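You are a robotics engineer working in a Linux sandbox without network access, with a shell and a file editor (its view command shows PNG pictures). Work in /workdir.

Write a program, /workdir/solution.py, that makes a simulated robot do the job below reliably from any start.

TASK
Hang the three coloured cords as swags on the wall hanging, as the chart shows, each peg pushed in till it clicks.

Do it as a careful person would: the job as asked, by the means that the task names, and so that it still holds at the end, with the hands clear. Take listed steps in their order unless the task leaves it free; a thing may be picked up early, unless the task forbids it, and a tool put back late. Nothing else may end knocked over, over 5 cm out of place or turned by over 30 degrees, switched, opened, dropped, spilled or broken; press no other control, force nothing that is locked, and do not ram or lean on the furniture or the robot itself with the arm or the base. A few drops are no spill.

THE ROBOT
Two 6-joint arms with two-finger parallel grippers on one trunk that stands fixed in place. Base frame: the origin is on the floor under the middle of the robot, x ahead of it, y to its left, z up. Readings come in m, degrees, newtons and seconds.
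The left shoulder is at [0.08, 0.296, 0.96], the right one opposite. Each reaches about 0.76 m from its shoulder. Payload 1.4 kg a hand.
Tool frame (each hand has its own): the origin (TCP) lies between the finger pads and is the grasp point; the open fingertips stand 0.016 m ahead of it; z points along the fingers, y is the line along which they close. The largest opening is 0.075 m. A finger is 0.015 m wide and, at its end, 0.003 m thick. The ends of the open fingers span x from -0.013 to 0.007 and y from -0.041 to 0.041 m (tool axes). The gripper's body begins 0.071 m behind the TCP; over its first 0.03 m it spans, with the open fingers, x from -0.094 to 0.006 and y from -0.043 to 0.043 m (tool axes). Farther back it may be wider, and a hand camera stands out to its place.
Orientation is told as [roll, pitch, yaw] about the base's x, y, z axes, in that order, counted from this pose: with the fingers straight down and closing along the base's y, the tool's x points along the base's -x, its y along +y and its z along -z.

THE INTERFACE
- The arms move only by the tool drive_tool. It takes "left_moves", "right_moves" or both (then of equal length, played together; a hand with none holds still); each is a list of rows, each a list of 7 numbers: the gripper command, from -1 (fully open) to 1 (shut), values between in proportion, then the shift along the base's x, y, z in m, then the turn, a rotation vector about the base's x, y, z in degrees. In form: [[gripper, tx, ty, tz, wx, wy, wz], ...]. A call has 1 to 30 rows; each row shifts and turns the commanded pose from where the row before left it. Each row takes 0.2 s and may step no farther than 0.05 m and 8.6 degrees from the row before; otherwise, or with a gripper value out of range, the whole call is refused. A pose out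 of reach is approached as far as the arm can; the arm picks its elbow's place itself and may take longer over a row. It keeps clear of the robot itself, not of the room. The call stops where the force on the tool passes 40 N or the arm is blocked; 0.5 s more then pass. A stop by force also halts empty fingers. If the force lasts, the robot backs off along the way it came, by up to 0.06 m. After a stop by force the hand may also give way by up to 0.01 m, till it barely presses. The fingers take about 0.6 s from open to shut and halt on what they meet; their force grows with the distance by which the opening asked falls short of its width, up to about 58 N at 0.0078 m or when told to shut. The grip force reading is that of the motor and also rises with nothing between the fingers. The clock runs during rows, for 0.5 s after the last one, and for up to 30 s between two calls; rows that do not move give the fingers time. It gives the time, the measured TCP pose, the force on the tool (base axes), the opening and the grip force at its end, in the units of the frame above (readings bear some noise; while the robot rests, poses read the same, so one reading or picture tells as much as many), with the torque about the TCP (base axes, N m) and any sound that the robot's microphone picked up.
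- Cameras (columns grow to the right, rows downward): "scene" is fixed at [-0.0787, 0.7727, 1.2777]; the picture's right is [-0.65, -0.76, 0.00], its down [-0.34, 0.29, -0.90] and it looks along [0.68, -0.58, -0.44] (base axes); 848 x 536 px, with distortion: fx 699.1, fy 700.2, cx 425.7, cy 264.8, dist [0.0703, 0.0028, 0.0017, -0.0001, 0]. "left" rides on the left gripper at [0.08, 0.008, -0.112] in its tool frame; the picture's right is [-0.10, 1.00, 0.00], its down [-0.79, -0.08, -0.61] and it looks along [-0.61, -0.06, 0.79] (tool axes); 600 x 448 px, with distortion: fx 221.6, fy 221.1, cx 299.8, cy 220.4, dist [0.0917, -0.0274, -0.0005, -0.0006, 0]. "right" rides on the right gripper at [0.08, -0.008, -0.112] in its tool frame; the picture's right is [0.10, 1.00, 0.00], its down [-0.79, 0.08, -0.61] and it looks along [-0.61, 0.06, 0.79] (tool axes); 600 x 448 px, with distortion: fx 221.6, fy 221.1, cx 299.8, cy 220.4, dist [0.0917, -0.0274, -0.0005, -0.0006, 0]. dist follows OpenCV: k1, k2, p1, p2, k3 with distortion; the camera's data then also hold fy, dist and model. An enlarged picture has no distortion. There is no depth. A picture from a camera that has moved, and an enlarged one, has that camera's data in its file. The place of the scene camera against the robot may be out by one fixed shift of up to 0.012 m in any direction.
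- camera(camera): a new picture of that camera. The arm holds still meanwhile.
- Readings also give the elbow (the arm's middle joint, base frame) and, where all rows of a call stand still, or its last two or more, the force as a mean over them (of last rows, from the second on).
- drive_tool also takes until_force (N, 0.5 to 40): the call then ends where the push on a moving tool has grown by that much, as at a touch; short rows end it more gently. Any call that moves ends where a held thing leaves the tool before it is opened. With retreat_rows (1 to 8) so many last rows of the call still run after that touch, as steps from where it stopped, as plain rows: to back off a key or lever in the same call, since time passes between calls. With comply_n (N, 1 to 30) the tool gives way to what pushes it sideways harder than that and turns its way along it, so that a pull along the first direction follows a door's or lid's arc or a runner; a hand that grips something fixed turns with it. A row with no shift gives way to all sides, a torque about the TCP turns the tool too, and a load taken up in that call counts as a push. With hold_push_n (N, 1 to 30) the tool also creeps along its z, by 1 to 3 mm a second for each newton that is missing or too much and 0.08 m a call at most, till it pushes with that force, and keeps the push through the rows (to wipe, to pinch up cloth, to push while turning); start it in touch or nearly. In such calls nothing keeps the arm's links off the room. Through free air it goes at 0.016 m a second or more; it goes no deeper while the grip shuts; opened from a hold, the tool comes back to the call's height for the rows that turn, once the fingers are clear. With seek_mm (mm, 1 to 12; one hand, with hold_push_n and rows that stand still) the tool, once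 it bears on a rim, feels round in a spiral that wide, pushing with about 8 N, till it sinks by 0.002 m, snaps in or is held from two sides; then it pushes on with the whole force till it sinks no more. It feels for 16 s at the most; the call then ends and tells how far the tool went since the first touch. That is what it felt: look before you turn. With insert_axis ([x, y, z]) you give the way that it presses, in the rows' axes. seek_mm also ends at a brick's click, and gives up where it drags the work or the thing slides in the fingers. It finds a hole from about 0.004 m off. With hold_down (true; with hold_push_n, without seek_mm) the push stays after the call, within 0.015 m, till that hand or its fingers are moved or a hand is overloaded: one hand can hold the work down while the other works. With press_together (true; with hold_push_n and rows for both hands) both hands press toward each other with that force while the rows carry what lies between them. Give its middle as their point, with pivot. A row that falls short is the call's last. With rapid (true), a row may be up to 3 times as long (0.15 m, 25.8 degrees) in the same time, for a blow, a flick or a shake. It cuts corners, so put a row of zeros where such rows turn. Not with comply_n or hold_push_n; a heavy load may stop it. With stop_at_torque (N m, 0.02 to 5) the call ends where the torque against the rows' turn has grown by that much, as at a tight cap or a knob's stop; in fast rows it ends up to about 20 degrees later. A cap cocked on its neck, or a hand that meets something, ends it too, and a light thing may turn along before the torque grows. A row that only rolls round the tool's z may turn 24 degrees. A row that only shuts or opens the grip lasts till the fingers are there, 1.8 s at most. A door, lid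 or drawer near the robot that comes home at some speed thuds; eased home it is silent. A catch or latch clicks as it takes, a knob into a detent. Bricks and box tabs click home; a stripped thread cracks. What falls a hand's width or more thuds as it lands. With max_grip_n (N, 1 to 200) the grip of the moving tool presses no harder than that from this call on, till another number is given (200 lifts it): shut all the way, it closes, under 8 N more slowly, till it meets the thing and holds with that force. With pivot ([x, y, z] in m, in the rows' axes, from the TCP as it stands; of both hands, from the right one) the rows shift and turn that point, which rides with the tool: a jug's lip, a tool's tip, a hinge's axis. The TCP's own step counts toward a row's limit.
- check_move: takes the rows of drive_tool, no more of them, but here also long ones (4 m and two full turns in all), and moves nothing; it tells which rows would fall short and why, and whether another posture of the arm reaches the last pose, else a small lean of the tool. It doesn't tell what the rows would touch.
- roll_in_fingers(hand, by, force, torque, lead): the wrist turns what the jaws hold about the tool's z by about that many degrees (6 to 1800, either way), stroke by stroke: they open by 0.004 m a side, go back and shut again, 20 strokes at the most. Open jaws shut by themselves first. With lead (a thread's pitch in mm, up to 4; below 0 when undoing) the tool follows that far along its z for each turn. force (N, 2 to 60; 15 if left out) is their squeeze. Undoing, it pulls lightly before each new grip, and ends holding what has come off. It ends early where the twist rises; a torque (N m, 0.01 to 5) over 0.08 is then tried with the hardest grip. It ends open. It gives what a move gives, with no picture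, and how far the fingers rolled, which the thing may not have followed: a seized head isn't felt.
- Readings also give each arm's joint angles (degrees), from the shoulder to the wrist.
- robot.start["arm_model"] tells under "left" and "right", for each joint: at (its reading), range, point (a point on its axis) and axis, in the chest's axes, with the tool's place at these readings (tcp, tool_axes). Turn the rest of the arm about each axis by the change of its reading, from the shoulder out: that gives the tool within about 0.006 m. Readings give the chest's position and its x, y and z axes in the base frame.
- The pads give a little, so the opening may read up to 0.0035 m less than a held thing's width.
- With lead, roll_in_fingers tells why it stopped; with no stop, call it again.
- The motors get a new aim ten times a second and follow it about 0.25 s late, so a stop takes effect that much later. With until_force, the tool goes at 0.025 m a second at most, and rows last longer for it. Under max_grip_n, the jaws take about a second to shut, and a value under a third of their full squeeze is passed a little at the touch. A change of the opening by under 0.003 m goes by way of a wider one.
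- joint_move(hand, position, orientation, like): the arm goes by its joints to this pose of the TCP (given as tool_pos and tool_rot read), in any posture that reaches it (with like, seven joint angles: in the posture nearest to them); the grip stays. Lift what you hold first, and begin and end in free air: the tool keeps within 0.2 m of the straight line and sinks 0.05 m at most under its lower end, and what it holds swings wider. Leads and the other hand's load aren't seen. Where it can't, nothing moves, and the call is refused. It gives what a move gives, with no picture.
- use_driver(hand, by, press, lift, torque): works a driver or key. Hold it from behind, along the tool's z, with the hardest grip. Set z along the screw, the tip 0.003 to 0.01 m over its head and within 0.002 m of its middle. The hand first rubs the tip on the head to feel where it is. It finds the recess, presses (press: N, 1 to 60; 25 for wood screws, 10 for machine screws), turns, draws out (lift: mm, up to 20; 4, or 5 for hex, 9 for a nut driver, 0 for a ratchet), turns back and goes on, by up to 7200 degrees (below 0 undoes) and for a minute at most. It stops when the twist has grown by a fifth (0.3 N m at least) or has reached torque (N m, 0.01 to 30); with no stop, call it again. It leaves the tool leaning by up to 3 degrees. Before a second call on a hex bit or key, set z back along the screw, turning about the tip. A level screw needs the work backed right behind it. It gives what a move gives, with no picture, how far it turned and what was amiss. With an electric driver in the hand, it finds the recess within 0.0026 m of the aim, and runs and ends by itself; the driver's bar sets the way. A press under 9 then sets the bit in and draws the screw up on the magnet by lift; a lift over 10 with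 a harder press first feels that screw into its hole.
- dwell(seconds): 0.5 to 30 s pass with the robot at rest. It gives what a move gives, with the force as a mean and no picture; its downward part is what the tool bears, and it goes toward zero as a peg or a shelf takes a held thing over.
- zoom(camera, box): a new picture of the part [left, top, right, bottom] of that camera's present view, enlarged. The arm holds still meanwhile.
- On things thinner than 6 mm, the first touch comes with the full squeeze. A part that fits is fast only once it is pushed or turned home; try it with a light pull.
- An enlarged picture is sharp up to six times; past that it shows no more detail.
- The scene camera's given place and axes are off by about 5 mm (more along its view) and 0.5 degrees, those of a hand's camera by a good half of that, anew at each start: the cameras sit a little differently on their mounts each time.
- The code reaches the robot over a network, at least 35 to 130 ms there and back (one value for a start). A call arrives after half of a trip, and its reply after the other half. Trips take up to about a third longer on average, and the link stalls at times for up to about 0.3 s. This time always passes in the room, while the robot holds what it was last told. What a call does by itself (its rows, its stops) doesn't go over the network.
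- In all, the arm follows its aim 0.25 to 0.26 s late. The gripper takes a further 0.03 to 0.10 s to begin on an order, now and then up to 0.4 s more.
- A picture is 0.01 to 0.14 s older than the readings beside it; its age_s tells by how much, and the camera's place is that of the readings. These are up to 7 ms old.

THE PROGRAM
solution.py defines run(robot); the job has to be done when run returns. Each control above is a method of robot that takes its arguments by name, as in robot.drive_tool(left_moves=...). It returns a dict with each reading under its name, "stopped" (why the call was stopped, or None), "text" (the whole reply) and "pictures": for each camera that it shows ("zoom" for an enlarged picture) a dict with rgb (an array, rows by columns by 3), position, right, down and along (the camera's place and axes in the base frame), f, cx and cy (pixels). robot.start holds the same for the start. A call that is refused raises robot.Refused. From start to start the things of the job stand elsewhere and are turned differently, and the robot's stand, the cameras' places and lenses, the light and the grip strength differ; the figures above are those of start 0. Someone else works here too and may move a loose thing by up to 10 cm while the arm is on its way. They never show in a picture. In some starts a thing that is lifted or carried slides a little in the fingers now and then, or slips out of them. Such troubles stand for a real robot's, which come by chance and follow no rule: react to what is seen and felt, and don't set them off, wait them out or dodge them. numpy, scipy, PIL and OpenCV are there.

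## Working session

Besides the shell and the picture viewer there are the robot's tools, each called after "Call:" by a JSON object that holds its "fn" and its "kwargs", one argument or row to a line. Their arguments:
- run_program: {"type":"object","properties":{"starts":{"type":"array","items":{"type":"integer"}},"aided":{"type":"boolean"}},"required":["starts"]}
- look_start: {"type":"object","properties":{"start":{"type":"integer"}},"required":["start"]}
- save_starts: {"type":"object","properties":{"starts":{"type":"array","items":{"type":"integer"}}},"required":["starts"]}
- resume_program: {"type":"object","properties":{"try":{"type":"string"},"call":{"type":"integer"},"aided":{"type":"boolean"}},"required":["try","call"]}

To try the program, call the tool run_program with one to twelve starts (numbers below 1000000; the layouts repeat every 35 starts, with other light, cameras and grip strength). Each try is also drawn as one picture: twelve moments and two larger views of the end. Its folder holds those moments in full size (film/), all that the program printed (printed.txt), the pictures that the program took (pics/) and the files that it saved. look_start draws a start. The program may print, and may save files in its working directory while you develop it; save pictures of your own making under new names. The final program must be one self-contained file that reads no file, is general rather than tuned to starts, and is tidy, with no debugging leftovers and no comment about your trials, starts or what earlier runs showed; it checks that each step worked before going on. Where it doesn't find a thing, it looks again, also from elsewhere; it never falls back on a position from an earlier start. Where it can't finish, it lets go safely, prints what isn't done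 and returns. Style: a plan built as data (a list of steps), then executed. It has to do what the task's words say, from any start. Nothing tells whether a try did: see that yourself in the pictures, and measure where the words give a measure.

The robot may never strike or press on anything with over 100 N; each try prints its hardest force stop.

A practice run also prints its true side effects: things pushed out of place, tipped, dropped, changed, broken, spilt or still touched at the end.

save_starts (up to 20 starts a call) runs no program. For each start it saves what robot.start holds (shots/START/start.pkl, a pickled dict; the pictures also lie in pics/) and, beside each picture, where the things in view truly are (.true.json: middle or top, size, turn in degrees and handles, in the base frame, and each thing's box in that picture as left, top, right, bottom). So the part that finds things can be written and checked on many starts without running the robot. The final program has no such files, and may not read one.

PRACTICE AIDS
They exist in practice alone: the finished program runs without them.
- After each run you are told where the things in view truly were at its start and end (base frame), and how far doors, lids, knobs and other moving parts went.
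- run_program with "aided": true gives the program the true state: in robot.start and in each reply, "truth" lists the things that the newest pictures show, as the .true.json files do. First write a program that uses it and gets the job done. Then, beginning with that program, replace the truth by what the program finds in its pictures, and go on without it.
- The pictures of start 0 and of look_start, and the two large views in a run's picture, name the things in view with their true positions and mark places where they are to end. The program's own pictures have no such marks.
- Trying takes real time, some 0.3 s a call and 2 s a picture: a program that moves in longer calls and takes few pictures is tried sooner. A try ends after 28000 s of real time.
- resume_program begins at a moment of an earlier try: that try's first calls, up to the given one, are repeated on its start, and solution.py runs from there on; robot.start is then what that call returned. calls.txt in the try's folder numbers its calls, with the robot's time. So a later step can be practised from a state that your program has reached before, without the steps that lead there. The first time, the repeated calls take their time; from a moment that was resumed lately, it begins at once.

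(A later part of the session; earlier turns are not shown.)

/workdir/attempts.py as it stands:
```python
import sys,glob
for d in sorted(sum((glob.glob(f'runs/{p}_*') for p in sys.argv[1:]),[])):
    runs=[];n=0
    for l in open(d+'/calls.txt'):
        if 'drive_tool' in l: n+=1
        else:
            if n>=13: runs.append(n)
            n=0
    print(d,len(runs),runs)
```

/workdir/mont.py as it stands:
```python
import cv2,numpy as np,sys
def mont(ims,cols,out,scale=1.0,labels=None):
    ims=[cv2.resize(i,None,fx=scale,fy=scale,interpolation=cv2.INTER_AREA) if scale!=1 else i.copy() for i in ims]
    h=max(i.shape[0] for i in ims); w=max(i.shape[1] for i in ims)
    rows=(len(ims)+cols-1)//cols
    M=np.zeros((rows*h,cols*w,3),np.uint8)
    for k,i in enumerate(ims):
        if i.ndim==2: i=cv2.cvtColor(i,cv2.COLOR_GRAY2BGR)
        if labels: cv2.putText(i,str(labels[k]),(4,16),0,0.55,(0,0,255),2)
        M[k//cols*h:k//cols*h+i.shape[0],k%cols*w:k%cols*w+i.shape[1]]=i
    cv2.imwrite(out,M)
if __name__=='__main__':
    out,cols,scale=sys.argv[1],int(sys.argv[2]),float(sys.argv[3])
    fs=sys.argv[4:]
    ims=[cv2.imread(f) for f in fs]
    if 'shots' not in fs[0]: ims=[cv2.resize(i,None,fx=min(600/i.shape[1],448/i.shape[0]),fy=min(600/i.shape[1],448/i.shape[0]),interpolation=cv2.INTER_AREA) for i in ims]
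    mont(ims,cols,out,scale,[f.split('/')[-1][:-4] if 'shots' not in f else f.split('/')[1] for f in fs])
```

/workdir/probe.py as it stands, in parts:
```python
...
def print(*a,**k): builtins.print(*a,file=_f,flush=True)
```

View /tmp/m6.png

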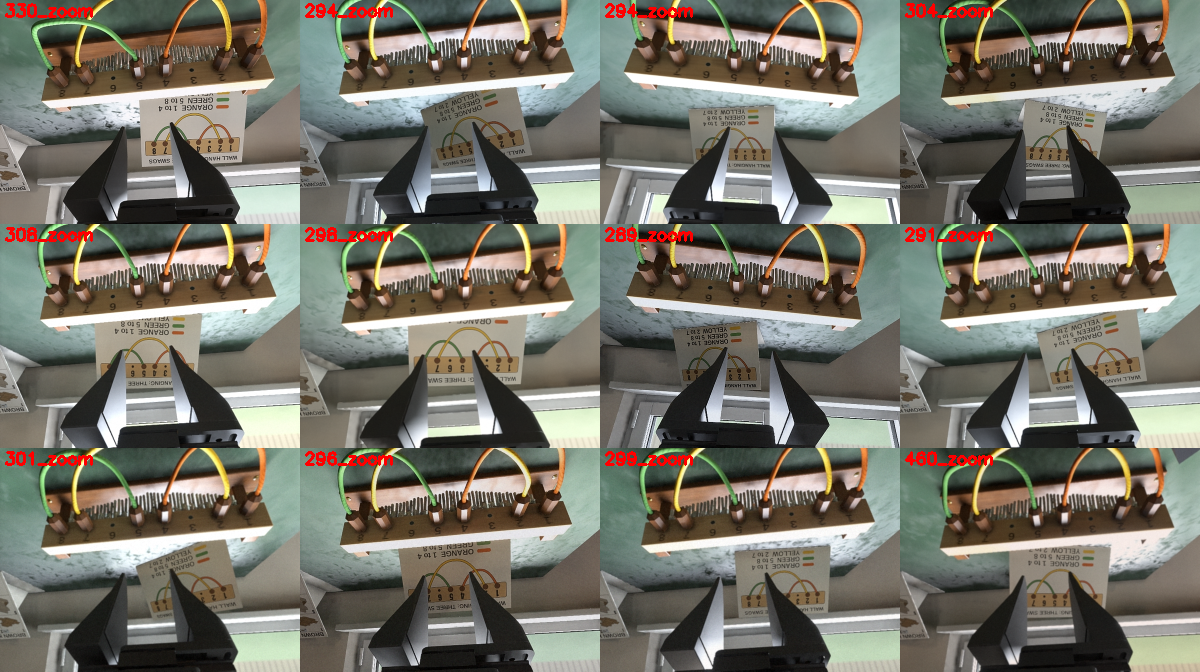

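View /workdir/runs/057_start1400/film.png

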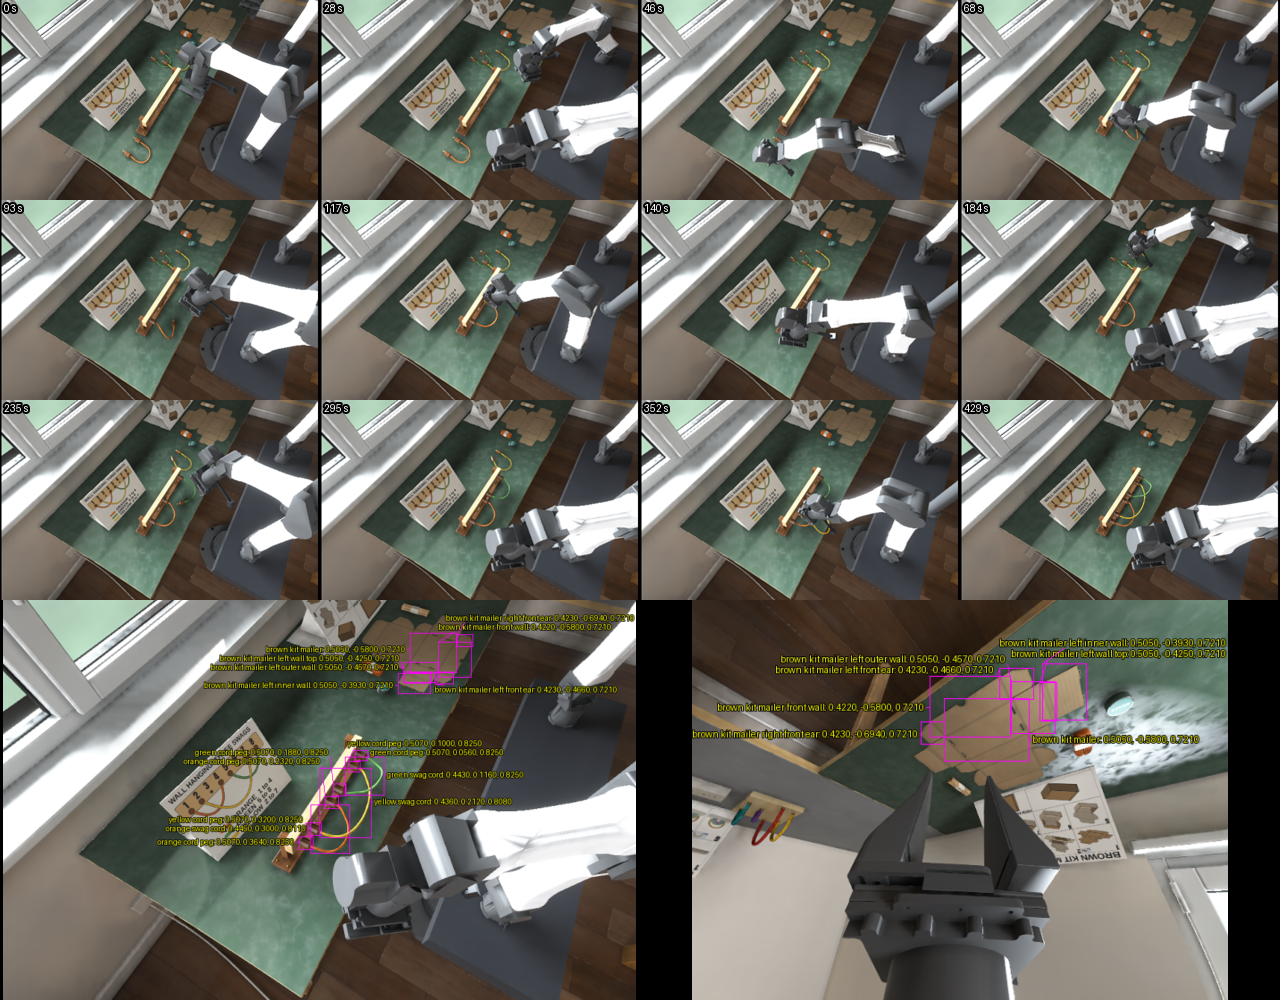

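Call:
{"fn": "run_program", "kwargs": {
  "starts": [1425,1426,1428,1430,1405,1415,1423,1427,1419,1445]
}}

```text
start 1425: the program ran to its end; ended at 390 s after 284 calls; force stops 0; side effects: none; picture: runs/058_start1425/film.png
truly, at the start (base frame, m): orange swag cord middle [0.425, 0.272, 0.725]; orange cord peg middle [0.483, 0.33, 0.73], turned -76.0 degrees; orange cord peg middle [0.504, 0.249, 0.73], turned -76.0 degrees; green swag cord middle [0.496, -0.389, 0.725]; green cord peg middle [0.554, -0.331, 0.73], turned -76.0 degrees; green cord peg middle [0.574, -0.413, 0.73], turned -76.0 degrees; yellow swag cord middle [0.272, -0.325, 0.714]; yellow cord peg middle [0.341, -0.239, 0.73], turned -77.0 degrees; yellow cord peg middle [0.371, -0.372, 0.73], turned -77.0 degrees; brown kit mailer left front ear middle [0.373, -0.716, 0.721], turned to -0.0 degrees (shut 90.0, open 0.0); brown kit mailer left inner wall middle [0.455, -0.643, 0.721], turned to 0.0 degrees (shut 90.0, open 0.0); brown kit mailer left wall top middle [0.455, -0.675, 0.721], turned to 0.0 degrees (shut 90.0, open 0.0); bead tin middle [0.535, -0.56, 0.73], turned -90.0 degrees; brown kit mailer left outer wall middle [0.455, -0.707, 0.721], turned to -0.0 degrees (shut 90.0, open 0.0)
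truly, at the end (base frame, m): orange swag cord middle [0.395, 0.05, 0.811]; orange cord peg middle [0.457, 0.114, 0.825], turned -90.0 degrees; orange cord peg middle [0.457, -0.018, 0.825], turned -90.0 degrees; green swag cord middle [0.395, -0.13, 0.811]; green cord peg middle [0.457, -0.062, 0.825], turned -90.0 degrees; green cord peg middle [0.457, -0.194, 0.825], turned -90.0 degrees; yellow swag cord middle [0.385, -0.042, 0.811]; yellow cord peg middle [0.457, 0.07, 0.825], turned -90.0 degrees; yellow cord peg middle [0.457, -0.15, 0.825], turned -90.0 degrees; brown kit mailer left inner wall middle [0.455, -0.643, 0.721], turned to 0.0 degrees (shut 90.0, open 0.0); bead tin middle [0.535, -0.56, 0.73], turned -90.0 degrees; brown kit mailer left wall top middle [0.455, -0.675, 0.721], turned to 0.0 degrees (shut 90.0, open 0.0); brown kit mailer left front ear middle [0.373, -0.716, 0.721], turned to -0.0 degrees (shut 90.0, open 0.0); brown kit mailer left outer wall middle [0.455, -0.707, 0.721], turned to -0.0 degrees (shut 90.0, open 0.0)
truly, parts that move: brown kit mailer left front ear turns from 90 (shut) to 0 (open) degrees: -0 at the start, -0 to -0 on the way, -0 at the end; brown kit mailer left inner wall turns from 90 (shut) to 0 (open) degrees: 0 at the start, 0 to 0 on the way, 0 at the end; brown kit mailer left wall top turns from 90 (shut) to 0 (open) degrees: 0 at the start, 0 to 0 on the way, 0 at the end; brown kit mailer left outer wall turns from 90 (shut) to 0 (open) degrees: -0 at the start, -0 to -0 on the way, -0 at the end; brown kit mailer left back ear turns from 90 (shut) to 0 (open) degrees: 0 at the start, 0 to 0 on the way, 0 at the end; brown kit mailer left lid wing turns from 90 (shut) to 0 (open) degrees: 0 at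 the start, 0 to 0 on the way, 0 at the end
hang the first end of the yellow cord: the right arm fell short of [ 0.33 -0.39  0.79]
All three swags hang, and every peg has clicked.

start 1426: the program ran to its end; ended at 388 s after 275 calls; force stops 0; side effects: none; picture: runs/058_start1426/film.png
truly, at the start (base frame, m): orange swag cord middle [0.558, 0.478, 0.725]; orange cord peg middle [0.624, 0.526, 0.73], turned -85.0 degrees; orange cord peg middle [0.632, 0.442, 0.73], turned -85.0 degrees; green swag cord middle [0.581, -0.192, 0.725]; green cord peg middle [0.663, -0.185, 0.73], turned -54.0 degrees; yellow swag cord middle [0.386, -0.126, 0.724]; yellow cord peg middle [0.498, -0.125, 0.73], turned -127.0 degrees; yellow cord peg middle [0.416, -0.234, 0.73], turned -127.0 degrees; brown kit mailer left front ear middle [0.373, -0.516, 0.721], turned to -0.0 degrees (shut 90.0, open 0.0); brown kit mailer left inner wall middle [0.455, -0.443, 0.721], turned to 0.0 degrees (shut 90.0, open 0.0); brown kit mailer left wall top middle [0.455, -0.475, 0.721], turned to 0.0 degrees (shut 90.0, open 0.0); brown kit mailer left outer wall middle [0.455, -0.507, 0.721], turned to -0.0 degrees (shut 90.0, open 0.0); brown kit mailer front wall middle [0.372, -0.63, 0.721], turned to 0.0 degrees (shut 90.0, open 0.0); bead tin middle [0.535, -0.36, 0.73], turned -90.0 degrees; brown kit mailer middle [0.455, -0.63, 0.721], turned -90.0 degrees; brown kit mailer left back ear middle [0.537, -0.516, 0.721], turned to 0.0 degrees (shut 90.0, open 0.0)
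truly, at the end (base frame, m): orange swag cord middle [0.394, 0.249, 0.811]; orange cord peg middle [0.457, 0.314, 0.825], turned -90.0 degrees; orange cord peg middle [0.457, 0.182, 0.825], turned -90.0 degrees; green swag cord middle [0.394, 0.07, 0.811]; green cord peg middle [0.457, 0.138, 0.825], turned -89.0 degrees; green cord peg middle [0.457, 0.006, 0.825], turned -90.0 degrees; yellow swag cord middle [0.385, 0.162, 0.811]; yellow cord peg middle [0.457, 0.27, 0.825], turned -90.0 degrees; yellow cord peg middle [0.457, 0.05, 0.825], turned -90.0 degrees; brown kit mailer left front ear middle [0.373, -0.516, 0.721], turned to -0.0 degrees (shut 90.0, open 0.0); brown kit mailer left wall top middle [0.455, -0.475, 0.721], turned to 0.0 degrees (shut 90.0, open 0.0); brown kit mailer front wall middle [0.372, -0.63, 0.721], turned to 0.0 degrees (shut 90.0, open 0.0); brown kit mailer left outer wall middle [0.455, -0.507, 0.721], turned to -0.0 degrees (shut 90.0, open 0.0); brown kit mailer left inner wall middle [0.455, -0.443, 0.721], turned to 0.0 degrees (shut 90.0, open 0.0); brown kit mailer middle [0.455, -0.63, 0.721], turned -90.0 degrees; brown kit mailer left back ear middle [0.537, -0.516, 0.721], turned to 0.0 degrees (shut 90.0, open 0.0)
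truly, parts that move: brown kit mailer left front ear turns from 90 (shut) to 0 (open) degrees: -0 at the start, -0 to -0 on the way, -0 at the end; brown kit mailer left inner wall turns from 90 (shut) to 0 (open) degrees: 0 at the start, 0 to 0 on the way, 0 at the end; brown kit mailer left wall top turns from 90 (shut) to 0 (open) degrees: 0 at the start, 0 to 0 on the way, 0 at the end; brown kit mailer left outer wall turns from 90 (shut) to 0 (open) degrees: -0 at the start, -0 to -0 on the way, -0 at the end; brown kit mailer front wall turns from 90 (shut) to 0 (open) degrees: 0 at the start, 0 to 0 on the way, 0 at the end; brown kit mailer left back ear turns from 90 (shut) to 0 (open) degrees: 0 at the start, 0 to 0 on the way, 0 at the end; brown kit mailer right front ear turns from 90 (shut) to 0 (open) degrees: -0 at the start, -0 to -0 on the way, -0 at the end; brown kit mailer left lid wing turns from 90 (shut) to 0 (open) degrees: 0 at the start, 0 to 0 on the way, 0 at the end
All three swags hang, and every peg has clicked.

start 1428: the program ran to its end; ended at 443 s after 309 calls; force stops 0; side effects: none; picture: runs/058_start1428/film.png
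truly, at the start (base frame, m): orange swag cord middle [0.557, 0.281, 0.725]; orange cord peg middle [0.626, 0.324, 0.73], turned -89.0 degrees; orange cord peg middle [0.628, 0.24, 0.73], turned -89.0 degrees; green swag cord middle [0.69, -0.209, 0.725]; green cord peg middle [0.762, -0.171, 0.73], turned -93.0 degrees; green cord peg middle [0.757, -0.255, 0.73], turned -93.0 degrees; yellow swag cord middle [0.305, -0.323, 0.723]; yellow cord peg middle [0.411, -0.291, 0.73], turned -111.0 degrees; yellow cord peg middle [0.363, -0.418, 0.73], turned -111.0 degrees
truly, at the end (base frame, m): orange swag cord middle [0.395, 0.05, 0.811]; orange cord peg middle [0.457, 0.114, 0.825], turned -90.0 degrees; orange cord peg middle [0.457, -0.018, 0.825], turned -90.0 degrees; green swag cord middle [0.395, -0.13, 0.811]; green cord peg middle [0.457, -0.062, 0.825], turned -90.0 degrees; green cord peg middle [0.457, -0.194, 0.825], turned -90.0 degrees; yellow swag cord middle [0.385, -0.042, 0.811]; yellow cord peg middle [0.457, 0.07, 0.825], turned -89.0 degrees; yellow cord peg middle [0.457, -0.15, 0.825], turned -90.0 degrees; brown kit mailer left inner wall middle [0.455, -0.643, 0.721], turned to 0.0 degrees (shut 90.0, open 0.0); brown kit mailer left front ear middle [0.373, -0.716, 0.721], turned to -0.0 degrees (shut 90.0, open 0.0); bead tin middle [0.535, -0.56, 0.73], turned -90.0 degrees; brown kit mailer left wall top middle [0.455, -0.675, 0.721], turned to 0.0 degrees (shut 90.0, open 0.0); brown kit mailer left outer wall middle [0.455, -0.707, 0.721], turned to -0.0 degrees (shut 90.0, open 0.0)
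truly, parts that move: brown kit mailer left inner wall turns from 90 (shut) to 0 (open) degrees: 0 at the start, 0 to 0 on the way, 0 at the end; brown kit mailer left front ear turns from 90 (shut) to 0 (open) degrees: -0 at the start, -0 to -0 on the way, -0 at the end; brown kit mailer left wall top turns from 90 (shut) to 0 (open) degrees: 0 at the start, 0 to 0 on the way, 0 at the end; brown kit mailer left outer wall turns from 90 (shut) to 0 (open) degrees: -0 at the start, -0 to -0 on the way, -0 at the end; brown kit mailer left back ear turns from 90 (shut) to 0 (open) degrees: 0 at the start, 0 to 0 on the way, 0 at the end; brown kit mailer left lid wing turns from 90 (shut) to 0 (open) degrees: 0 at the start, 0 to 0 on the way, 0 at the end
All three swags hang, and every peg has clicked.

start 1430: the program ran to its end; ended at 376 s after 259 calls; force stops 0; side effects: none; picture: runs/058_start1430/film.png
truly, at the start (base frame, m): orange swag cord middle [0.378, 0.298, 0.725]; orange cord peg middle [0.458, 0.315, 0.73], turned -109.0 degrees; orange cord peg middle [0.431, 0.235, 0.73], turned -109.0 degrees; green swag cord middle [0.614, -0.298, 0.725]; green cord peg middle [0.653, -0.227, 0.73], turned -59.0 degrees; green cord peg middle [0.696, -0.299, 0.73], turned -59.0 degrees; yellow swag cord middle [0.284, -0.349, 0.718]; yellow cord peg middle [0.345, -0.256, 0.73], turned -71.0 degrees; yellow cord peg middle [0.388, -0.385, 0.73], turned -71.0 degrees
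truly, at the end (base frame, m): orange swag cord middle [0.395, 0.05, 0.811]; orange cord peg middle [0.457, 0.114, 0.825], turned -90.0 degrees; orange cord peg middle [0.457, -0.018, 0.825], turned -90.0 degrees; green swag cord middle [0.394, -0.13, 0.811]; green cord peg middle [0.457, -0.062, 0.825], turned -90.0 degrees; yellow swag cord middle [0.385, -0.042, 0.811]; yellow cord peg middle [0.457, 0.07, 0.825], turned -90.0 degrees; yellow cord peg middle [0.457, -0.15, 0.825], turned -90.0 degrees; brown kit mailer left inner wall middle [0.455, -0.643, 0.721], turned to 0.0 degrees (shut 90.0, open 0.0); brown kit mailer left front ear middle [0.373, -0.716, 0.721], turned to -0.0 degrees (shut 90.0, open 0.0); bead tin middle [0.535, -0.56, 0.73], turned -90.0 degrees; brown kit mailer left wall top middle [0.455, -0.675, 0.721], turned to 0.0 degrees (shut 90.0, open 0.0); brown kit mailer left outer wall middle [0.455, -0.707, 0.721], turned to -0.0 degrees (shut 90.0, open 0.0)
truly, parts that move: brown kit mailer left inner wall turns from 90 (shut) to 0 (open) degrees: 0 at the start, 0 to 0 on the way, 0 at the end; brown kit mailer left front ear turns from 90 (shut) to 0 (open) degrees: -0 at the start, -0 to -0 on the way, -0 at the end; brown kit mailer left wall top turns from 90 (shut) to 0 (open) degrees: 0 at the start, 0 to 0 on the way, 0 at the end; brown kit mailer left outer wall turns from 90 (shut) to 0 (open) degrees: -0 at the start, -0 to -0 on the way, -0 at the end; brown kit mailer left lid wing turns from 90 (shut) to 0 (open) degrees: 0 at the start, 0 to 0 on the way, 0 at the end; brown kit mailer left back ear turns from 90 (shut) to 0 (open) degrees: 0 at the start, 0 to 0 on the way, 0 at the end
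All three swags hang, and every peg has clicked.

start 1405: the program ran to its end; ended at 439 s after 288 calls; force stops 0; side effects: none; picture: runs/058_start1405/film.png
truly, at the start (base frame, m): orange swag cord middle [0.362, 0.387, 0.725]; orange cord peg middle [0.444, 0.381, 0.73], turned -125.0 degrees; orange cord peg middle [0.395, 0.312, 0.73], turned -125.0 degrees; green swag cord middle [0.57, -0.127, 0.735]; green cord peg middle [0.629, -0.118, 0.73], turned -128.0 degrees; yellow swag cord middle [0.418, -0.323, 0.724]; yellow cord peg middle [0.471, -0.225, 0.73], turned -66.0 degrees; yellow cord peg middle [0.526, -0.349, 0.73], turned -66.0 degrees; brown kit mailer left front ear middle [0.373, -0.616, 0.721], turned to -0.0 degrees (shut 90.0, open 0.0); brown kit mailer left inner wall middle [0.455, -0.543, 0.721], turned to 0.0 degrees (shut 90.0, open 0.0); brown kit mailer left wall top middle [0.455, -0.575, 0.721], turned to 0.0 degrees (shut 90.0, open 0.0); brown kit mailer left outer wall middle [0.455, -0.607, 0.721], turned to -0.0 degrees (shut 90.0, open 0.0); bead tin middle [0.535, -0.46, 0.73], turned -90.0 degrees; brown kit mailer front wall middle [0.372, -0.73, 0.721], turned to 0.0 degrees (shut 90.0, open 0.0); brown kit mailer left back ear middle [0.537, -0.616, 0.721], turned to 0.0 degrees (shut 90.0, open 0.0); brown kit mailer middle [0.455, -0.73, 0.721], turned -90.0 degrees
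truly, at the end (base frame, m): orange swag cord middle [0.395, 0.15, 0.811]; orange cord peg middle [0.457, 0.214, 0.825], turned -90.0 degrees; orange cord peg middle [0.457, 0.082, 0.825], turned -90.0 degrees; green swag cord middle [0.417, -0.029, 0.826]; green cord peg middle [0.457, 0.038, 0.825], turned -90.0 degrees; green cord peg middle [0.457, -0.094, 0.825], turned -90.0 degrees; yellow swag cord middle [0.386, 0.059, 0.809]; yellow cord peg middle [0.457, 0.17, 0.825], turned -90.0 degrees; yellow cord peg middle [0.457, -0.05, 0.825], turned -90.0 degrees; brown kit mailer left front ear middle [0.373, -0.616, 0.721], turned to -0.0 degrees (shut 90.0, open 0.0); brown kit mailer left inner wall middle [0.455, -0.543, 0.721], turned to 0.0 degrees (shut 90.0, open 0.0); brown kit mailer left wall top middle [0.455, -0.575, 0.721], turned to 0.0 degrees (shut 90.0, open 0.0); brown kit mailer left outer wall middle [0.455, -0.607, 0.721], turned to -0.0 degrees (shut 90.0, open 0.0); bead tin middle [0.535, -0.46, 0.73], turned -90.0 degrees; brown kit mailer front wall middle [0.372, -0.73, 0.721], turned to 0.0 degrees (shut 90.0, open 0.0); brown kit mailer left back ear middle [0.537, -0.616, 0.721], turned to 0.0 degrees (shut 90.0, open 0.0)
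truly, parts that move: brown kit mailer left front ear turns from 90 (shut) to 0 (open) degrees: -0 at the start, -0 to -0 on the way, -0 at the end; brown kit mailer left inner wall turns from 90 (shut) to 0 (open) degrees: 0 at the start, 0 to 0 on the way, 0 at the end; brown kit mailer left wall top turns from 90 (shut) to 0 (open) degrees: 0 at the start, 0 to 0 on the way, 0 at the end; brown kit mailer left outer wall turns from 90 (shut) to 0 (open) degrees: -0 at the start, -0 to -0 on the way, -0 at the end; brown kit mailer front wall turns from 90 (shut) to 0 (open) degrees: 0 at the start, 0 to 0 on the way, 0 at the end; brown kit mailer left back ear turns from 90 (shut) to 0 (open) degrees: 0 at the start, 0 to 0 on the way, 0 at the end; brown kit mailer left lid wing turns from 90 (shut) to 0 (open) degrees: 0 at the start, 0 to 0 on the way, 0 at the end
All three swags hang, and every peg has clicked.

start 1415: the program ran to its end; ended at 436 s after 303 calls; force stops 0; side effects: none; picture: runs/058_start1415/film.png
truly, at the start (base frame, m): orange swag cord middle [0.515, 0.27, 0.725]; orange cord peg middle [0.577, 0.324, 0.73], turned -80.0 degrees; orange cord peg middle [0.591, 0.241, 0.73], turned -80.0 degrees; green swag cord middle [0.547, -0.221, 0.728]; green cord peg middle [0.599, -0.191, 0.73], turned -110.0 degrees; green cord peg middle [0.57, -0.27, 0.73], turned -110.0 degrees; yellow swag cord middle [0.422, -0.427, 0.724]; yellow cord peg middle [0.488, -0.338, 0.73], turned -74.0 degrees; yellow cord peg middle [0.526, -0.468, 0.73], turned -74.0 degrees; brown kit mailer left front ear middle [0.373, -0.716, 0.721], turned to -0.0 degrees (shut 90.0, open 0.0); brown kit mailer left inner wall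 middle [0.455, -0.643, 0.721], turned to 0.0 degrees (shut 90.0, open 0.0); brown kit mailer left wall top middle [0.455, -0.675, 0.721], turned to 0.0 degrees (shut 90.0, open 0.0); bead tin middle [0.535, -0.56, 0.73], turned -90.0 degrees; brown kit mailer left outer wall middle [0.455, -0.707, 0.721], turned to -0.0 degrees (shut 90.0, open 0.0)
truly, at the end (base frame, m): orange swag cord middle [0.395, 0.05, 0.811]; orange cord peg middle [0.457, 0.114, 0.825], turned -90.0 degrees; orange cord peg middle [0.457, -0.018, 0.825], turned -90.0 degrees; green swag cord middle [0.418, -0.131, 0.826]; green cord peg middle [0.457, -0.062, 0.825], turned -90.0 degrees; green cord peg middle [0.457, -0.194, 0.825], turned -90.0 degrees; yellow swag cord middle [0.386, -0.042, 0.808]; yellow cord peg middle [0.457, 0.07, 0.825], turned -90.0 degrees; yellow cord peg middle [0.457, -0.15, 0.825], turned -90.0 degrees; brown kit mailer left inner wall middle [0.455, -0.643, 0.721], turned to 0.0 degrees (shut 90.0, open 0.0); brown kit mailer left front ear middle [0.373, -0.716, 0.721], turned to -0.0 degrees (shut 90.0, open 0.0); bead tin middle [0.535, -0.56, 0.73], turned -90.0 degrees; brown kit mailer left wall top middle [0.455, -0.675, 0.721], turned to 0.0 degrees (shut 90.0, open 0.0); brown kit mailer left outer wall middle [0.455, -0.707, 0.721], turned to -0.0 degrees (shut 90.0, open 0.0)
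truly, parts that move: brown kit mailer left front ear turns from 90 (shut) to 0 (open) degrees: -0 at the start, -0 to -0 on the way, -0 at the end; brown kit mailer left inner wall turns from 90 (shut) to 0 (open) degrees: 0 at the start, 0 to 0 on the way, 0 at the end; brown kit mailer left wall top turns from 90 (shut) to 0 (open) degrees: 0 at the start, 0 to 0 on the way, 0 at the end; brown kit mailer left outer wall turns from 90 (shut) to 0 (open) degrees: -0 at the start, -0 to -0 on the way, -0 at the end; brown kit mailer left back ear turns from 90 (shut) to 0 (open) degrees: 0 at the start, 0 to 0 on the way, 0 at the end; brown kit mailer left lid wing turns from 90 (shut) to 0 (open) degrees: 0 at the start, 0 to 0 on the way, 0 at the end
All three swags hang, and every peg has clicked.

start 1423: the program ran to its end; ended at 395 s after 270 calls; force stops 0; side effects: none; picture: runs/058_start1423/film.png
truly, at the start (base frame, m): orange swag cord middle [0.523, 0.273, 0.725]; orange cord peg middle [0.585, 0.326, 0.73], turned -80.0 degrees; orange cord peg middle [0.6, 0.244, 0.73], turned -80.0 degrees; green swag cord middle [0.607, -0.338, 0.725]; green cord peg middle [0.687, -0.323, 0.73], turned -110.0 degrees; green cord peg middle [0.658, -0.402, 0.73], turned -110.0 degrees; yellow swag cord middle [0.469, -0.236, 0.731]; yellow cord peg middle [0.576, -0.196, 0.73], turned -126.0 degrees; yellow cord peg middle [0.495, -0.305, 0.73], turned -126.0 degrees; brown kit mailer left inner wall middle [0.455, -0.643, 0.721], turned to 0.0 degrees (shut 90.0, open 0.0); brown kit mailer left front ear middle [0.373, -0.716, 0.721], turned to -0.0 degrees (shut 90.0, open 0.0); brown kit mailer left wall top middle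 [0.455, -0.675, 0.721], turned to 0.0 degrees (shut 90.0, open 0.0); bead tin middle [0.535, -0.56, 0.73], turned -90.0 degrees; brown kit mailer left outer wall middle [0.455, -0.707, 0.721], turned to -0.0 degrees (shut 90.0, open 0.0)
truly, at the end (base frame, m): orange swag cord middle [0.394, 0.05, 0.814]; orange cord peg middle [0.457, 0.114, 0.825], turned -90.0 degrees; orange cord peg middle [0.457, -0.018, 0.825], turned -90.0 degrees; green swag cord middle [0.397, -0.13, 0.807]; green cord peg middle [0.457, -0.062, 0.825], turned -90.0 degrees; green cord peg middle [0.457, -0.194, 0.825], turned -90.0 degrees; yellow swag cord middle [0.393, -0.035, 0.822]; yellow cord peg middle [0.457, -0.15, 0.825], turned 89.0 degrees; yellow cord peg middle [0.457, 0.07, 0.825], turned -90.0 degrees; brown kit mailer left inner wall middle [0.455, -0.643, 0.721], turned to 0.0 degrees (shut 90.0, open 0.0); bead tin middle [0.535, -0.56, 0.73], turned -90.0 degrees; brown kit mailer left wall top middle [0.455, -0.675, 0.721], turned to 0.0 degrees (shut 90.0, open 0.0); brown kit mailer left front ear middle [0.373, -0.716, 0.721], turned to -0.0 degrees (shut 90.0, open 0.0); brown kit mailer left outer wall middle [0.455, -0.707, 0.721], turned to -0.0 degrees (shut 90.0, open 0.0)
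truly, parts that move: brown kit mailer left inner wall turns from 90 (shut) to 0 (open) degrees: 0 at the start, 0 to 0 on the way, 0 at the end; brown kit mailer left front ear turns from 90 (shut) to 0 (open) degrees: -0 at the start, -0 to -0 on the way, -0 at the end; brown kit mailer left wall top turns from 90 (shut) to 0 (open) degrees: 0 at the start, 0 to 0 on the way, 0 at the end; brown kit mailer left outer wall turns from 90 (shut) to 0 (open) degrees: -0 at the start, -0 to -0 on the way, -0 at the end; brown kit mailer left back ear turns from 90 (shut) to 0 (open) degrees: 0 at the start, 0 to 0 on the way, 0 at the end
All three swags hang, and every peg has clicked.

start 1427: the program ran to its end; ended at 392 s after 286 calls; force stops 0; side effects: none; picture: runs/058_start1427/film.png
truly, at the start (base frame, m): orange swag cord middle [0.435, 0.485, 0.725]; orange cord peg middle [0.493, 0.543, 0.73], turned -76.0 degrees; orange cord peg middle [0.514, 0.462, 0.73], turned -76.0 degrees; yellow swag cord middle [0.428, -0.182, 0.724]; yellow cord peg middle [0.528, -0.134, 0.73], turned -102.0 degrees; yellow cord peg middle [0.5, -0.267, 0.73], turned -102.0 degrees; brown kit mailer left front ear middle [0.423, -0.516, 0.721], turned to -0.0 degrees (shut 90.0, open 0.0); brown kit mailer left inner wall middle [0.505, -0.443, 0.721], turned to 0.0 degrees (shut 90.0, open 0.0); brown kit mailer left wall top middle [0.505, -0.475, 0.721], turned to 0.0 degrees (shut 90.0, open 0.0); brown kit mailer left outer wall middle [0.505, -0.507, 0.721], turned to -0.0 degrees (shut 90.0, open 0.0); brown kit mailer front wall middle [0.422, -0.63, 0.721], turned to 0.0 degrees (shut 90.0, open 0.0); bead tin middle [0.585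, -0.36, 0.73], turned -90.0 degrees; brown kit mailer middle [0.505, -0.63, 0.721], turned -90.0 degrees; brown kit mailer left back ear middle [0.587, -0.516, 0.721], turned to 0.0 degrees (shut 90.0, open 0.0); brown kit mailer right front ear middle [0.423, -0.744, 0.721], turned to -0.0 degrees (shut 90.0, open 0.0)
truly, at the end (base frame, m): orange swag cord middle [0.444, 0.25, 0.811]; orange cord peg middle [0.507, 0.314, 0.825], turned -90.0 degrees; orange cord peg middle [0.507, 0.182, 0.825], turned -90.0 degrees; green swag cord middle [0.445, 0.071, 0.811]; green cord peg middle [0.507, 0.138, 0.825], turned -90.0 degrees; green cord peg middle [0.507, 0.006, 0.825], turned -90.0 degrees; yellow swag cord middle [0.435, 0.162, 0.811]; yellow cord peg middle [0.507, 0.27, 0.825], turned -90.0 degrees; yellow cord peg middle [0.507, 0.05, 0.825], turned -90.0 degrees; brown kit mailer left front ear middle [0.423, -0.516, 0.721], turned to -0.0 degrees (shut 90.0, open 0.0); brown kit mailer front wall middle [0.422, -0.63, 0.721], turned to 0.0 degrees (shut 90.0, open 0.0); brown kit mailer left wall top middle [0.505, -0.475, 0.721], turned to 0.0 degrees (shut 90.0, open 0.0); brown kit mailer left outer wall middle [0.505, -0.507, 0.721], turned to -0.0 degrees (shut 90.0, open 0.0); brown kit mailer left inner wall middle [0.505, -0.443, 0.721], turned to 0.0 degrees (shut 90.0, open 0.0); brown kit mailer middle [0.505, -0.63, 0.721], turned -90.0 degrees; brown kit mailer right front ear middle [0.423, -0.744, 0.721], turned to -0.0 degrees (shut 90.0, open 0.0)
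truly, parts that move: brown kit mailer left front ear turns from 90 (shut) to 0 (open) degrees: -0 at the start, -0 to -0 on the way, -0 at the end; brown kit mailer left inner wall turns from 90 (shut) to 0 (open) degrees: 0 at the start, 0 to 0 on the way, 0 at the end; brown kit mailer left wall top turns from 90 (shut) to 0 (open) degrees: 0 at the start, 0 to 0 on the way, 0 at the end; brown kit mailer left outer wall turns from 90 (shut) to 0 (open) degrees: -0 at the start, -0 to -0 on the way, -0 at the end; brown kit mailer front wall turns from 90 (shut) to 0 (open) degrees: 0 at the start, 0 to 0 on the way, 0 at the end; brown kit mailer left back ear turns from 90 (shut) to 0 (open) degrees: 0 at the start, 0 to 0 on the way, 0 at the end; brown kit mailer right front ear turns from 90 (shut) to 0 (open) degrees: -0 at the start, -0 to -0 on the way, -0 at the end; brown kit mailer left lid wing turns from 90 (shut) to 0 (open) degrees: 0 at the start, 0 to 0 on the way, 0 at the end
All three swags hang, and every peg has clicked.

start 1419: the program ran to its end; ended at 369 s after 258 calls; force stops 0; side effects: none; picture: runs/058_start1419/film.png
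truly, at the start (base frame, m): orange swag cord middle [0.343, 0.448, 0.725]; orange cord peg middle [0.405, 0.501, 0.73], turned -81.0 degrees; orange cord peg middle [0.419, 0.418, 0.73], turned -81.0 degrees; green swag cord middle [0.539, -0.102, 0.725]; green cord peg middle [0.619, -0.105, 0.73], turned -122.0 degrees; green cord peg middle [0.575, -0.176, 0.73], turned -122.0 degrees; yellow swag cord middle [0.416, -0.172, 0.724]; yellow cord peg middle [0.496, -0.095, 0.73], turned -84.0 degrees; yellow cord peg middle [0.511, -0.231, 0.73], turned -84.0 degrees; brown kit mailer left front ear middle [0.373, -0.466, 0.721], turned to -0.0 degrees (shut 90.0, open 0.0); brown kit mailer left wall top middle [0.455, -0.425, 0.721], turned to 0.0 degrees (shut 90.0, open 0.0); brown kit mailer left inner wall middle [0.455, -0.393, 0.721], turned to 0.0 degrees (shut 90.0, open 0.0); brown kit mailer left outer wall middle [0.455, -0.457, 0.721], turned to -0.0 degrees (shut 90.0, open 0.0); brown kit mailer front wall middle [0.372, -0.58, 0.721], turned to 0.0 degrees (shut 90.0, open 0.0); brown kit mailer middle [0.455, -0.58, 0.721], turned -90.0 degrees; brown kit mailer left back ear middle [0.537, -0.466, 0.721], turned to 0.0 degrees (shut 90.0, open 0.0)
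truly, at the end (base frame, m): orange swag cord middle [0.395, 0.296, 0.811]; orange cord peg middle [0.457, 0.364, 0.825], turned -90.0 degrees; orange cord peg middle [0.457, 0.232, 0.825], turned -90.0 degrees; green swag cord middle [0.395, 0.122, 0.811]; green cord peg middle [0.457, 0.188, 0.825], turned -89.0 degrees; green cord peg middle [0.457, 0.056, 0.825], turned -90.0 degrees; yellow swag cord middle [0.385, 0.212, 0.811]; yellow cord peg middle [0.457, 0.32, 0.825], turned -90.0 degrees; yellow cord peg middle [0.457, 0.1, 0.825], turned -90.0 degrees; brown kit mailer left front ear middle [0.373, -0.466, 0.721], turned to -0.0 degrees (shut 90.0, open 0.0); brown kit mailer front wall middle [0.372, -0.58, 0.721], turned to 0.0 degrees (shut 90.0, open 0.0); brown kit mailer left outer wall middle [0.455, -0.457, 0.721], turned to -0.0 degrees (shut 90.0, open 0.0); brown kit mailer left wall top middle [0.455, -0.425, 0.721], turned to 0.0 degrees (shut 90.0, open 0.0); brown kit mailer middle [0.455, -0.58, 0.721], turned -90.0 degrees; brown kit mailer left inner wall middle [0.455, -0.393, 0.721], turned to 0.0 degrees (shut 90.0, open 0.0); brown kit mailer right front ear middle [0.373, -0.694, 0.721], turned to -0.0 degrees (shut 90.0, open 0.0)
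truly, parts that move: brown kit mailer left front ear turns from 90 (shut) to 0 (open) degrees: -0 at the start, -0 to -0 on the way, -0 at the end; brown kit mailer left wall top turns from 90 (shut) to 0 (open) degrees: 0 at the start, 0 to 0 on the way, 0 at the end; brown kit mailer left inner wall turns from 90 (shut) to 0 (open) degrees: 0 at the start, 0 to 0 on the way, 0 at the end; brown kit mailer left outer wall turns from 90 (shut) to 0 (open) degrees: -0 at the start, -0 to -0 on the way, -0 at the end; brown kit mailer front wall turns from 90 (shut) to 0 (open) degrees: 0 at the start, 0 to 0 on the way, 0 at the end; brown kit mailer left back ear turns from 90 (shut) to 0 (open) degrees: 0 at the start, 0 to 0 on the way, 0 at the end; brown kit mailer right front ear turns from 90 (shut) to 0 (open) degrees: -0 at the start, -0 to -0 on the way, -0 at the end; brown kit mailer left lid wing turns from 90 (shut) to 0 (open) degrees: 0 at the start, 0 to 0 on the way, 0 at the end
All three swags hang, and every peg has clicked.

start 1445: the program ran to its end; ended at 521 s after 383 calls; force stops 0; side effects: none; picture: runs/058_start1445/film.png
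truly, at the start (base frame, m): orange swag cord middle [0.124, 0.624, 0.725]; orange cord peg middle [0.094, 0.7, 0.73], turned -9.0 degrees; orange cord peg middle [0.177, 0.687, 0.73], turned -9.0 degrees; green swag cord middle [0.595, 0.215, 0.725]; green cord peg middle [0.569, 0.291, 0.73], turned -12.0 degrees; green cord peg middle [0.651, 0.273, 0.73], turned -12.0 degrees; yellow swag cord middle [0.512, 0.109, 0.724]; yellow cord peg middle [0.472, 0.213, 0.73], turned -17.0 degrees; yellow cord peg middle [0.602, 0.173, 0.73], turned -17.0 degrees; brown kit mailer left front ear middle [0.735, -0.136, 0.721], turned to -0.0 degrees (shut 90.0, open 0.0)
truly, at the end (base frame, m): orange swag cord middle [0.211, 0.418, 0.812]; orange cord peg middle [0.207, 0.51, 0.825], turned -45.0 degrees; orange cord peg middle [0.3, 0.416, 0.825], turned -45.0 degrees; green swag cord middle [0.333, 0.298, 0.811]; green cord peg middle [0.332, 0.385, 0.825], turned -45.0 degrees; green cord peg middle [0.425, 0.292, 0.825], turned -45.0 degrees; yellow swag cord middle [0.264, 0.351, 0.812]; yellow cord peg middle [0.238, 0.479, 0.825], turned -45.0 degrees; yellow cord peg middle [0.394, 0.323, 0.825], turned -45.0 degrees; swag chart middle [0.508, 0.611, 0.822], turned -57.0 degrees
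truly, parts that move: brown kit mailer left front ear turns from 90 (shut) to 0 (open) degrees: -0 at the start, -0 to -0 on the way, -0 at the end; brown kit mailer left inner wall turns from 90 (shut) to 0 (open) degrees: 0 at the start, 0 to 0 on the way, 0 at the end; brown kit mailer left wall top turns from 90 (shut) to 0 (open) degrees: 0 at the start, 0 to 0 on the way, 0 at the end; brown kit mailer left back ear turns from 90 (shut) to 0 (open) degrees: 0 at the start, 0 to 0 on the way, 0 at the end; brown kit mailer left outer wall turns from 90 (shut) to 0 (open) degrees: -0 at the start, -0 to -0 on the way, -0 at the end
All three swags hang, and every peg has clicked.
```

```bash
cd /workdir && cmp solution.py safe_057.py && python3 attempts.py 058 && python3 mont.py /tmp/m7.png 4 0.5 $(for s in 1425 1426 1428 1430 1405 1415 1423 1427 1419 1445; do ls runs/058_start$s/pics/*.png | tail -7 | head -1; done)
```

```text
runs/058_start1405 6 [19, 18, 18, 18, 18, 18]
runs/058_start1415 6 [20, 19, 20, 20, 22, 17]
runs/058_start1419 6 [19, 19, 19, 17, 17, 18]
runs/058_start1423 6 [18, 18, 18, 18, 17, 19]
runs/058_start1425 6 [18, 18, 19, 18, 20, 21]
runs/058_start1426 6 [20, 17, 20, 18, 17, 17]
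runs/058_start1427 6 [18, 18, 20, 20, 18, 18]
runs/058_start1428 8 [15, 16, 17, 17, 19, 19, 18, 18]
runs/058_start1430 6 [20, 20, 16, 16, 17, 18]
runs/058_start1445 9 [17, 17, 17, 17, 19, 19, 16, 18, 19]
```

View /tmp/m7.png

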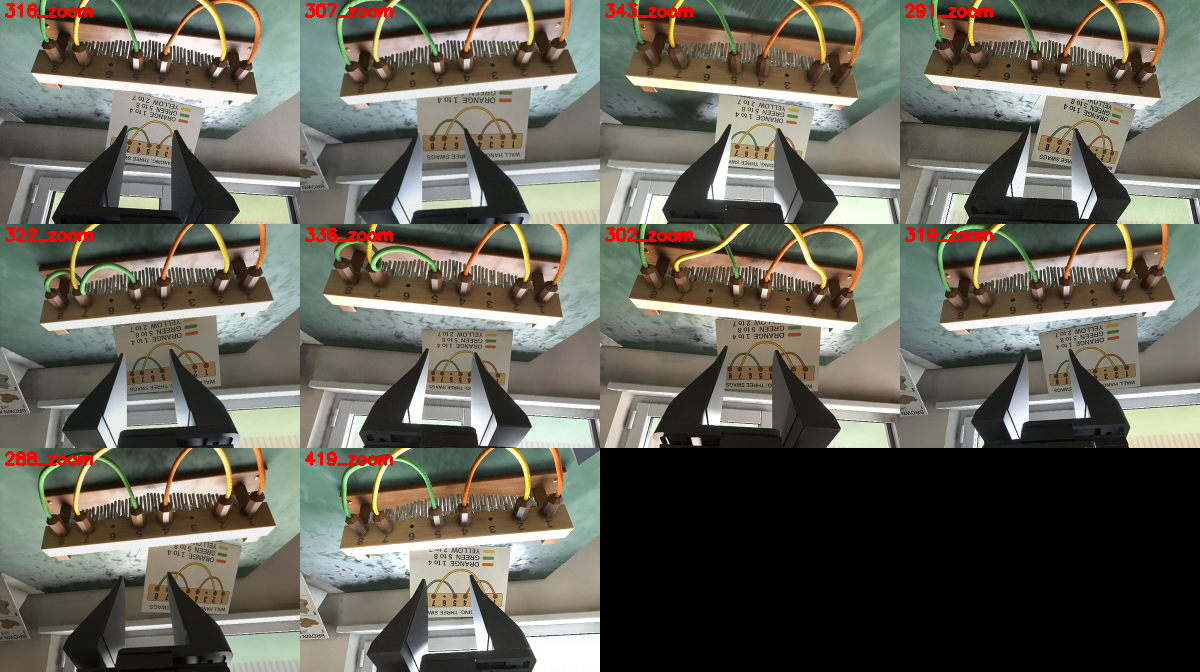

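View /workdir/runs/058_start1425/film.png

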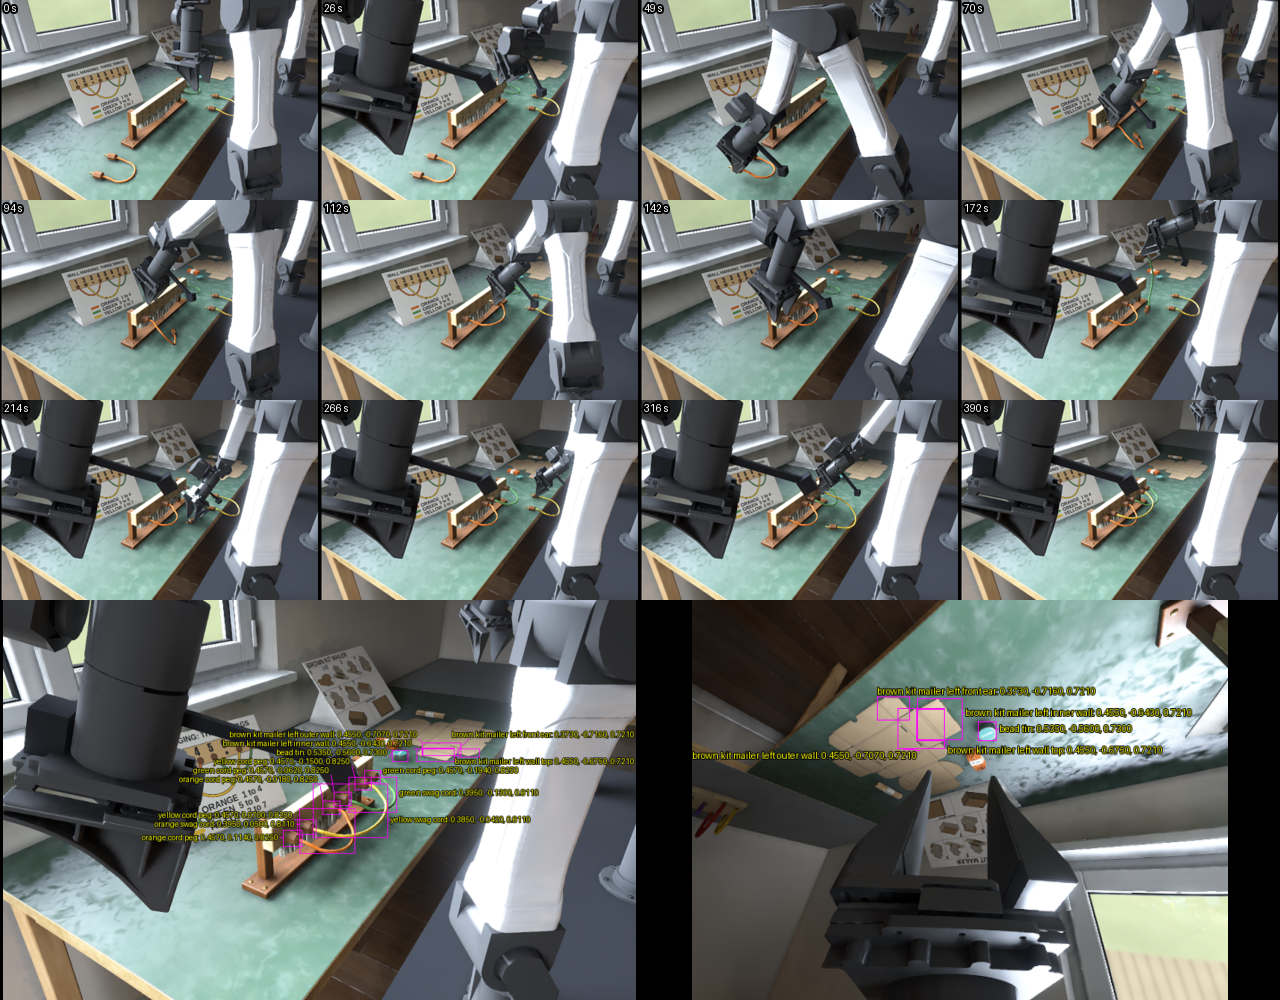

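```bash
cd /workdir && cmp solution.py runs/058_start1445/solution.py && echo "solution.py is the file that was tried" && sed -n 1,6p solution.py && grep -niE "start [0-9]|layout|trial|earlier run|debug|todo" solution.py; grep -c "print(" solution.py
```

```text
solution.py is the file that was tried
"""Hangs the three coloured cords as swags on the wall hanging.

Every peg is found and gripped by the hand's camera, lined up with its hole by the
same camera, and pushed along its own axis till the microphone hears the click.
Lengths are in metres and angles in radians, unless a name says otherwise.
"""
515:    trials = []
523:            trials.append((3 * len(numbers) - cost, pose, numbers, marks))
524:    if not trials:
526:    _, pose, numbers, marks = max(trials, key=lambda trial: trial[0])
2
```

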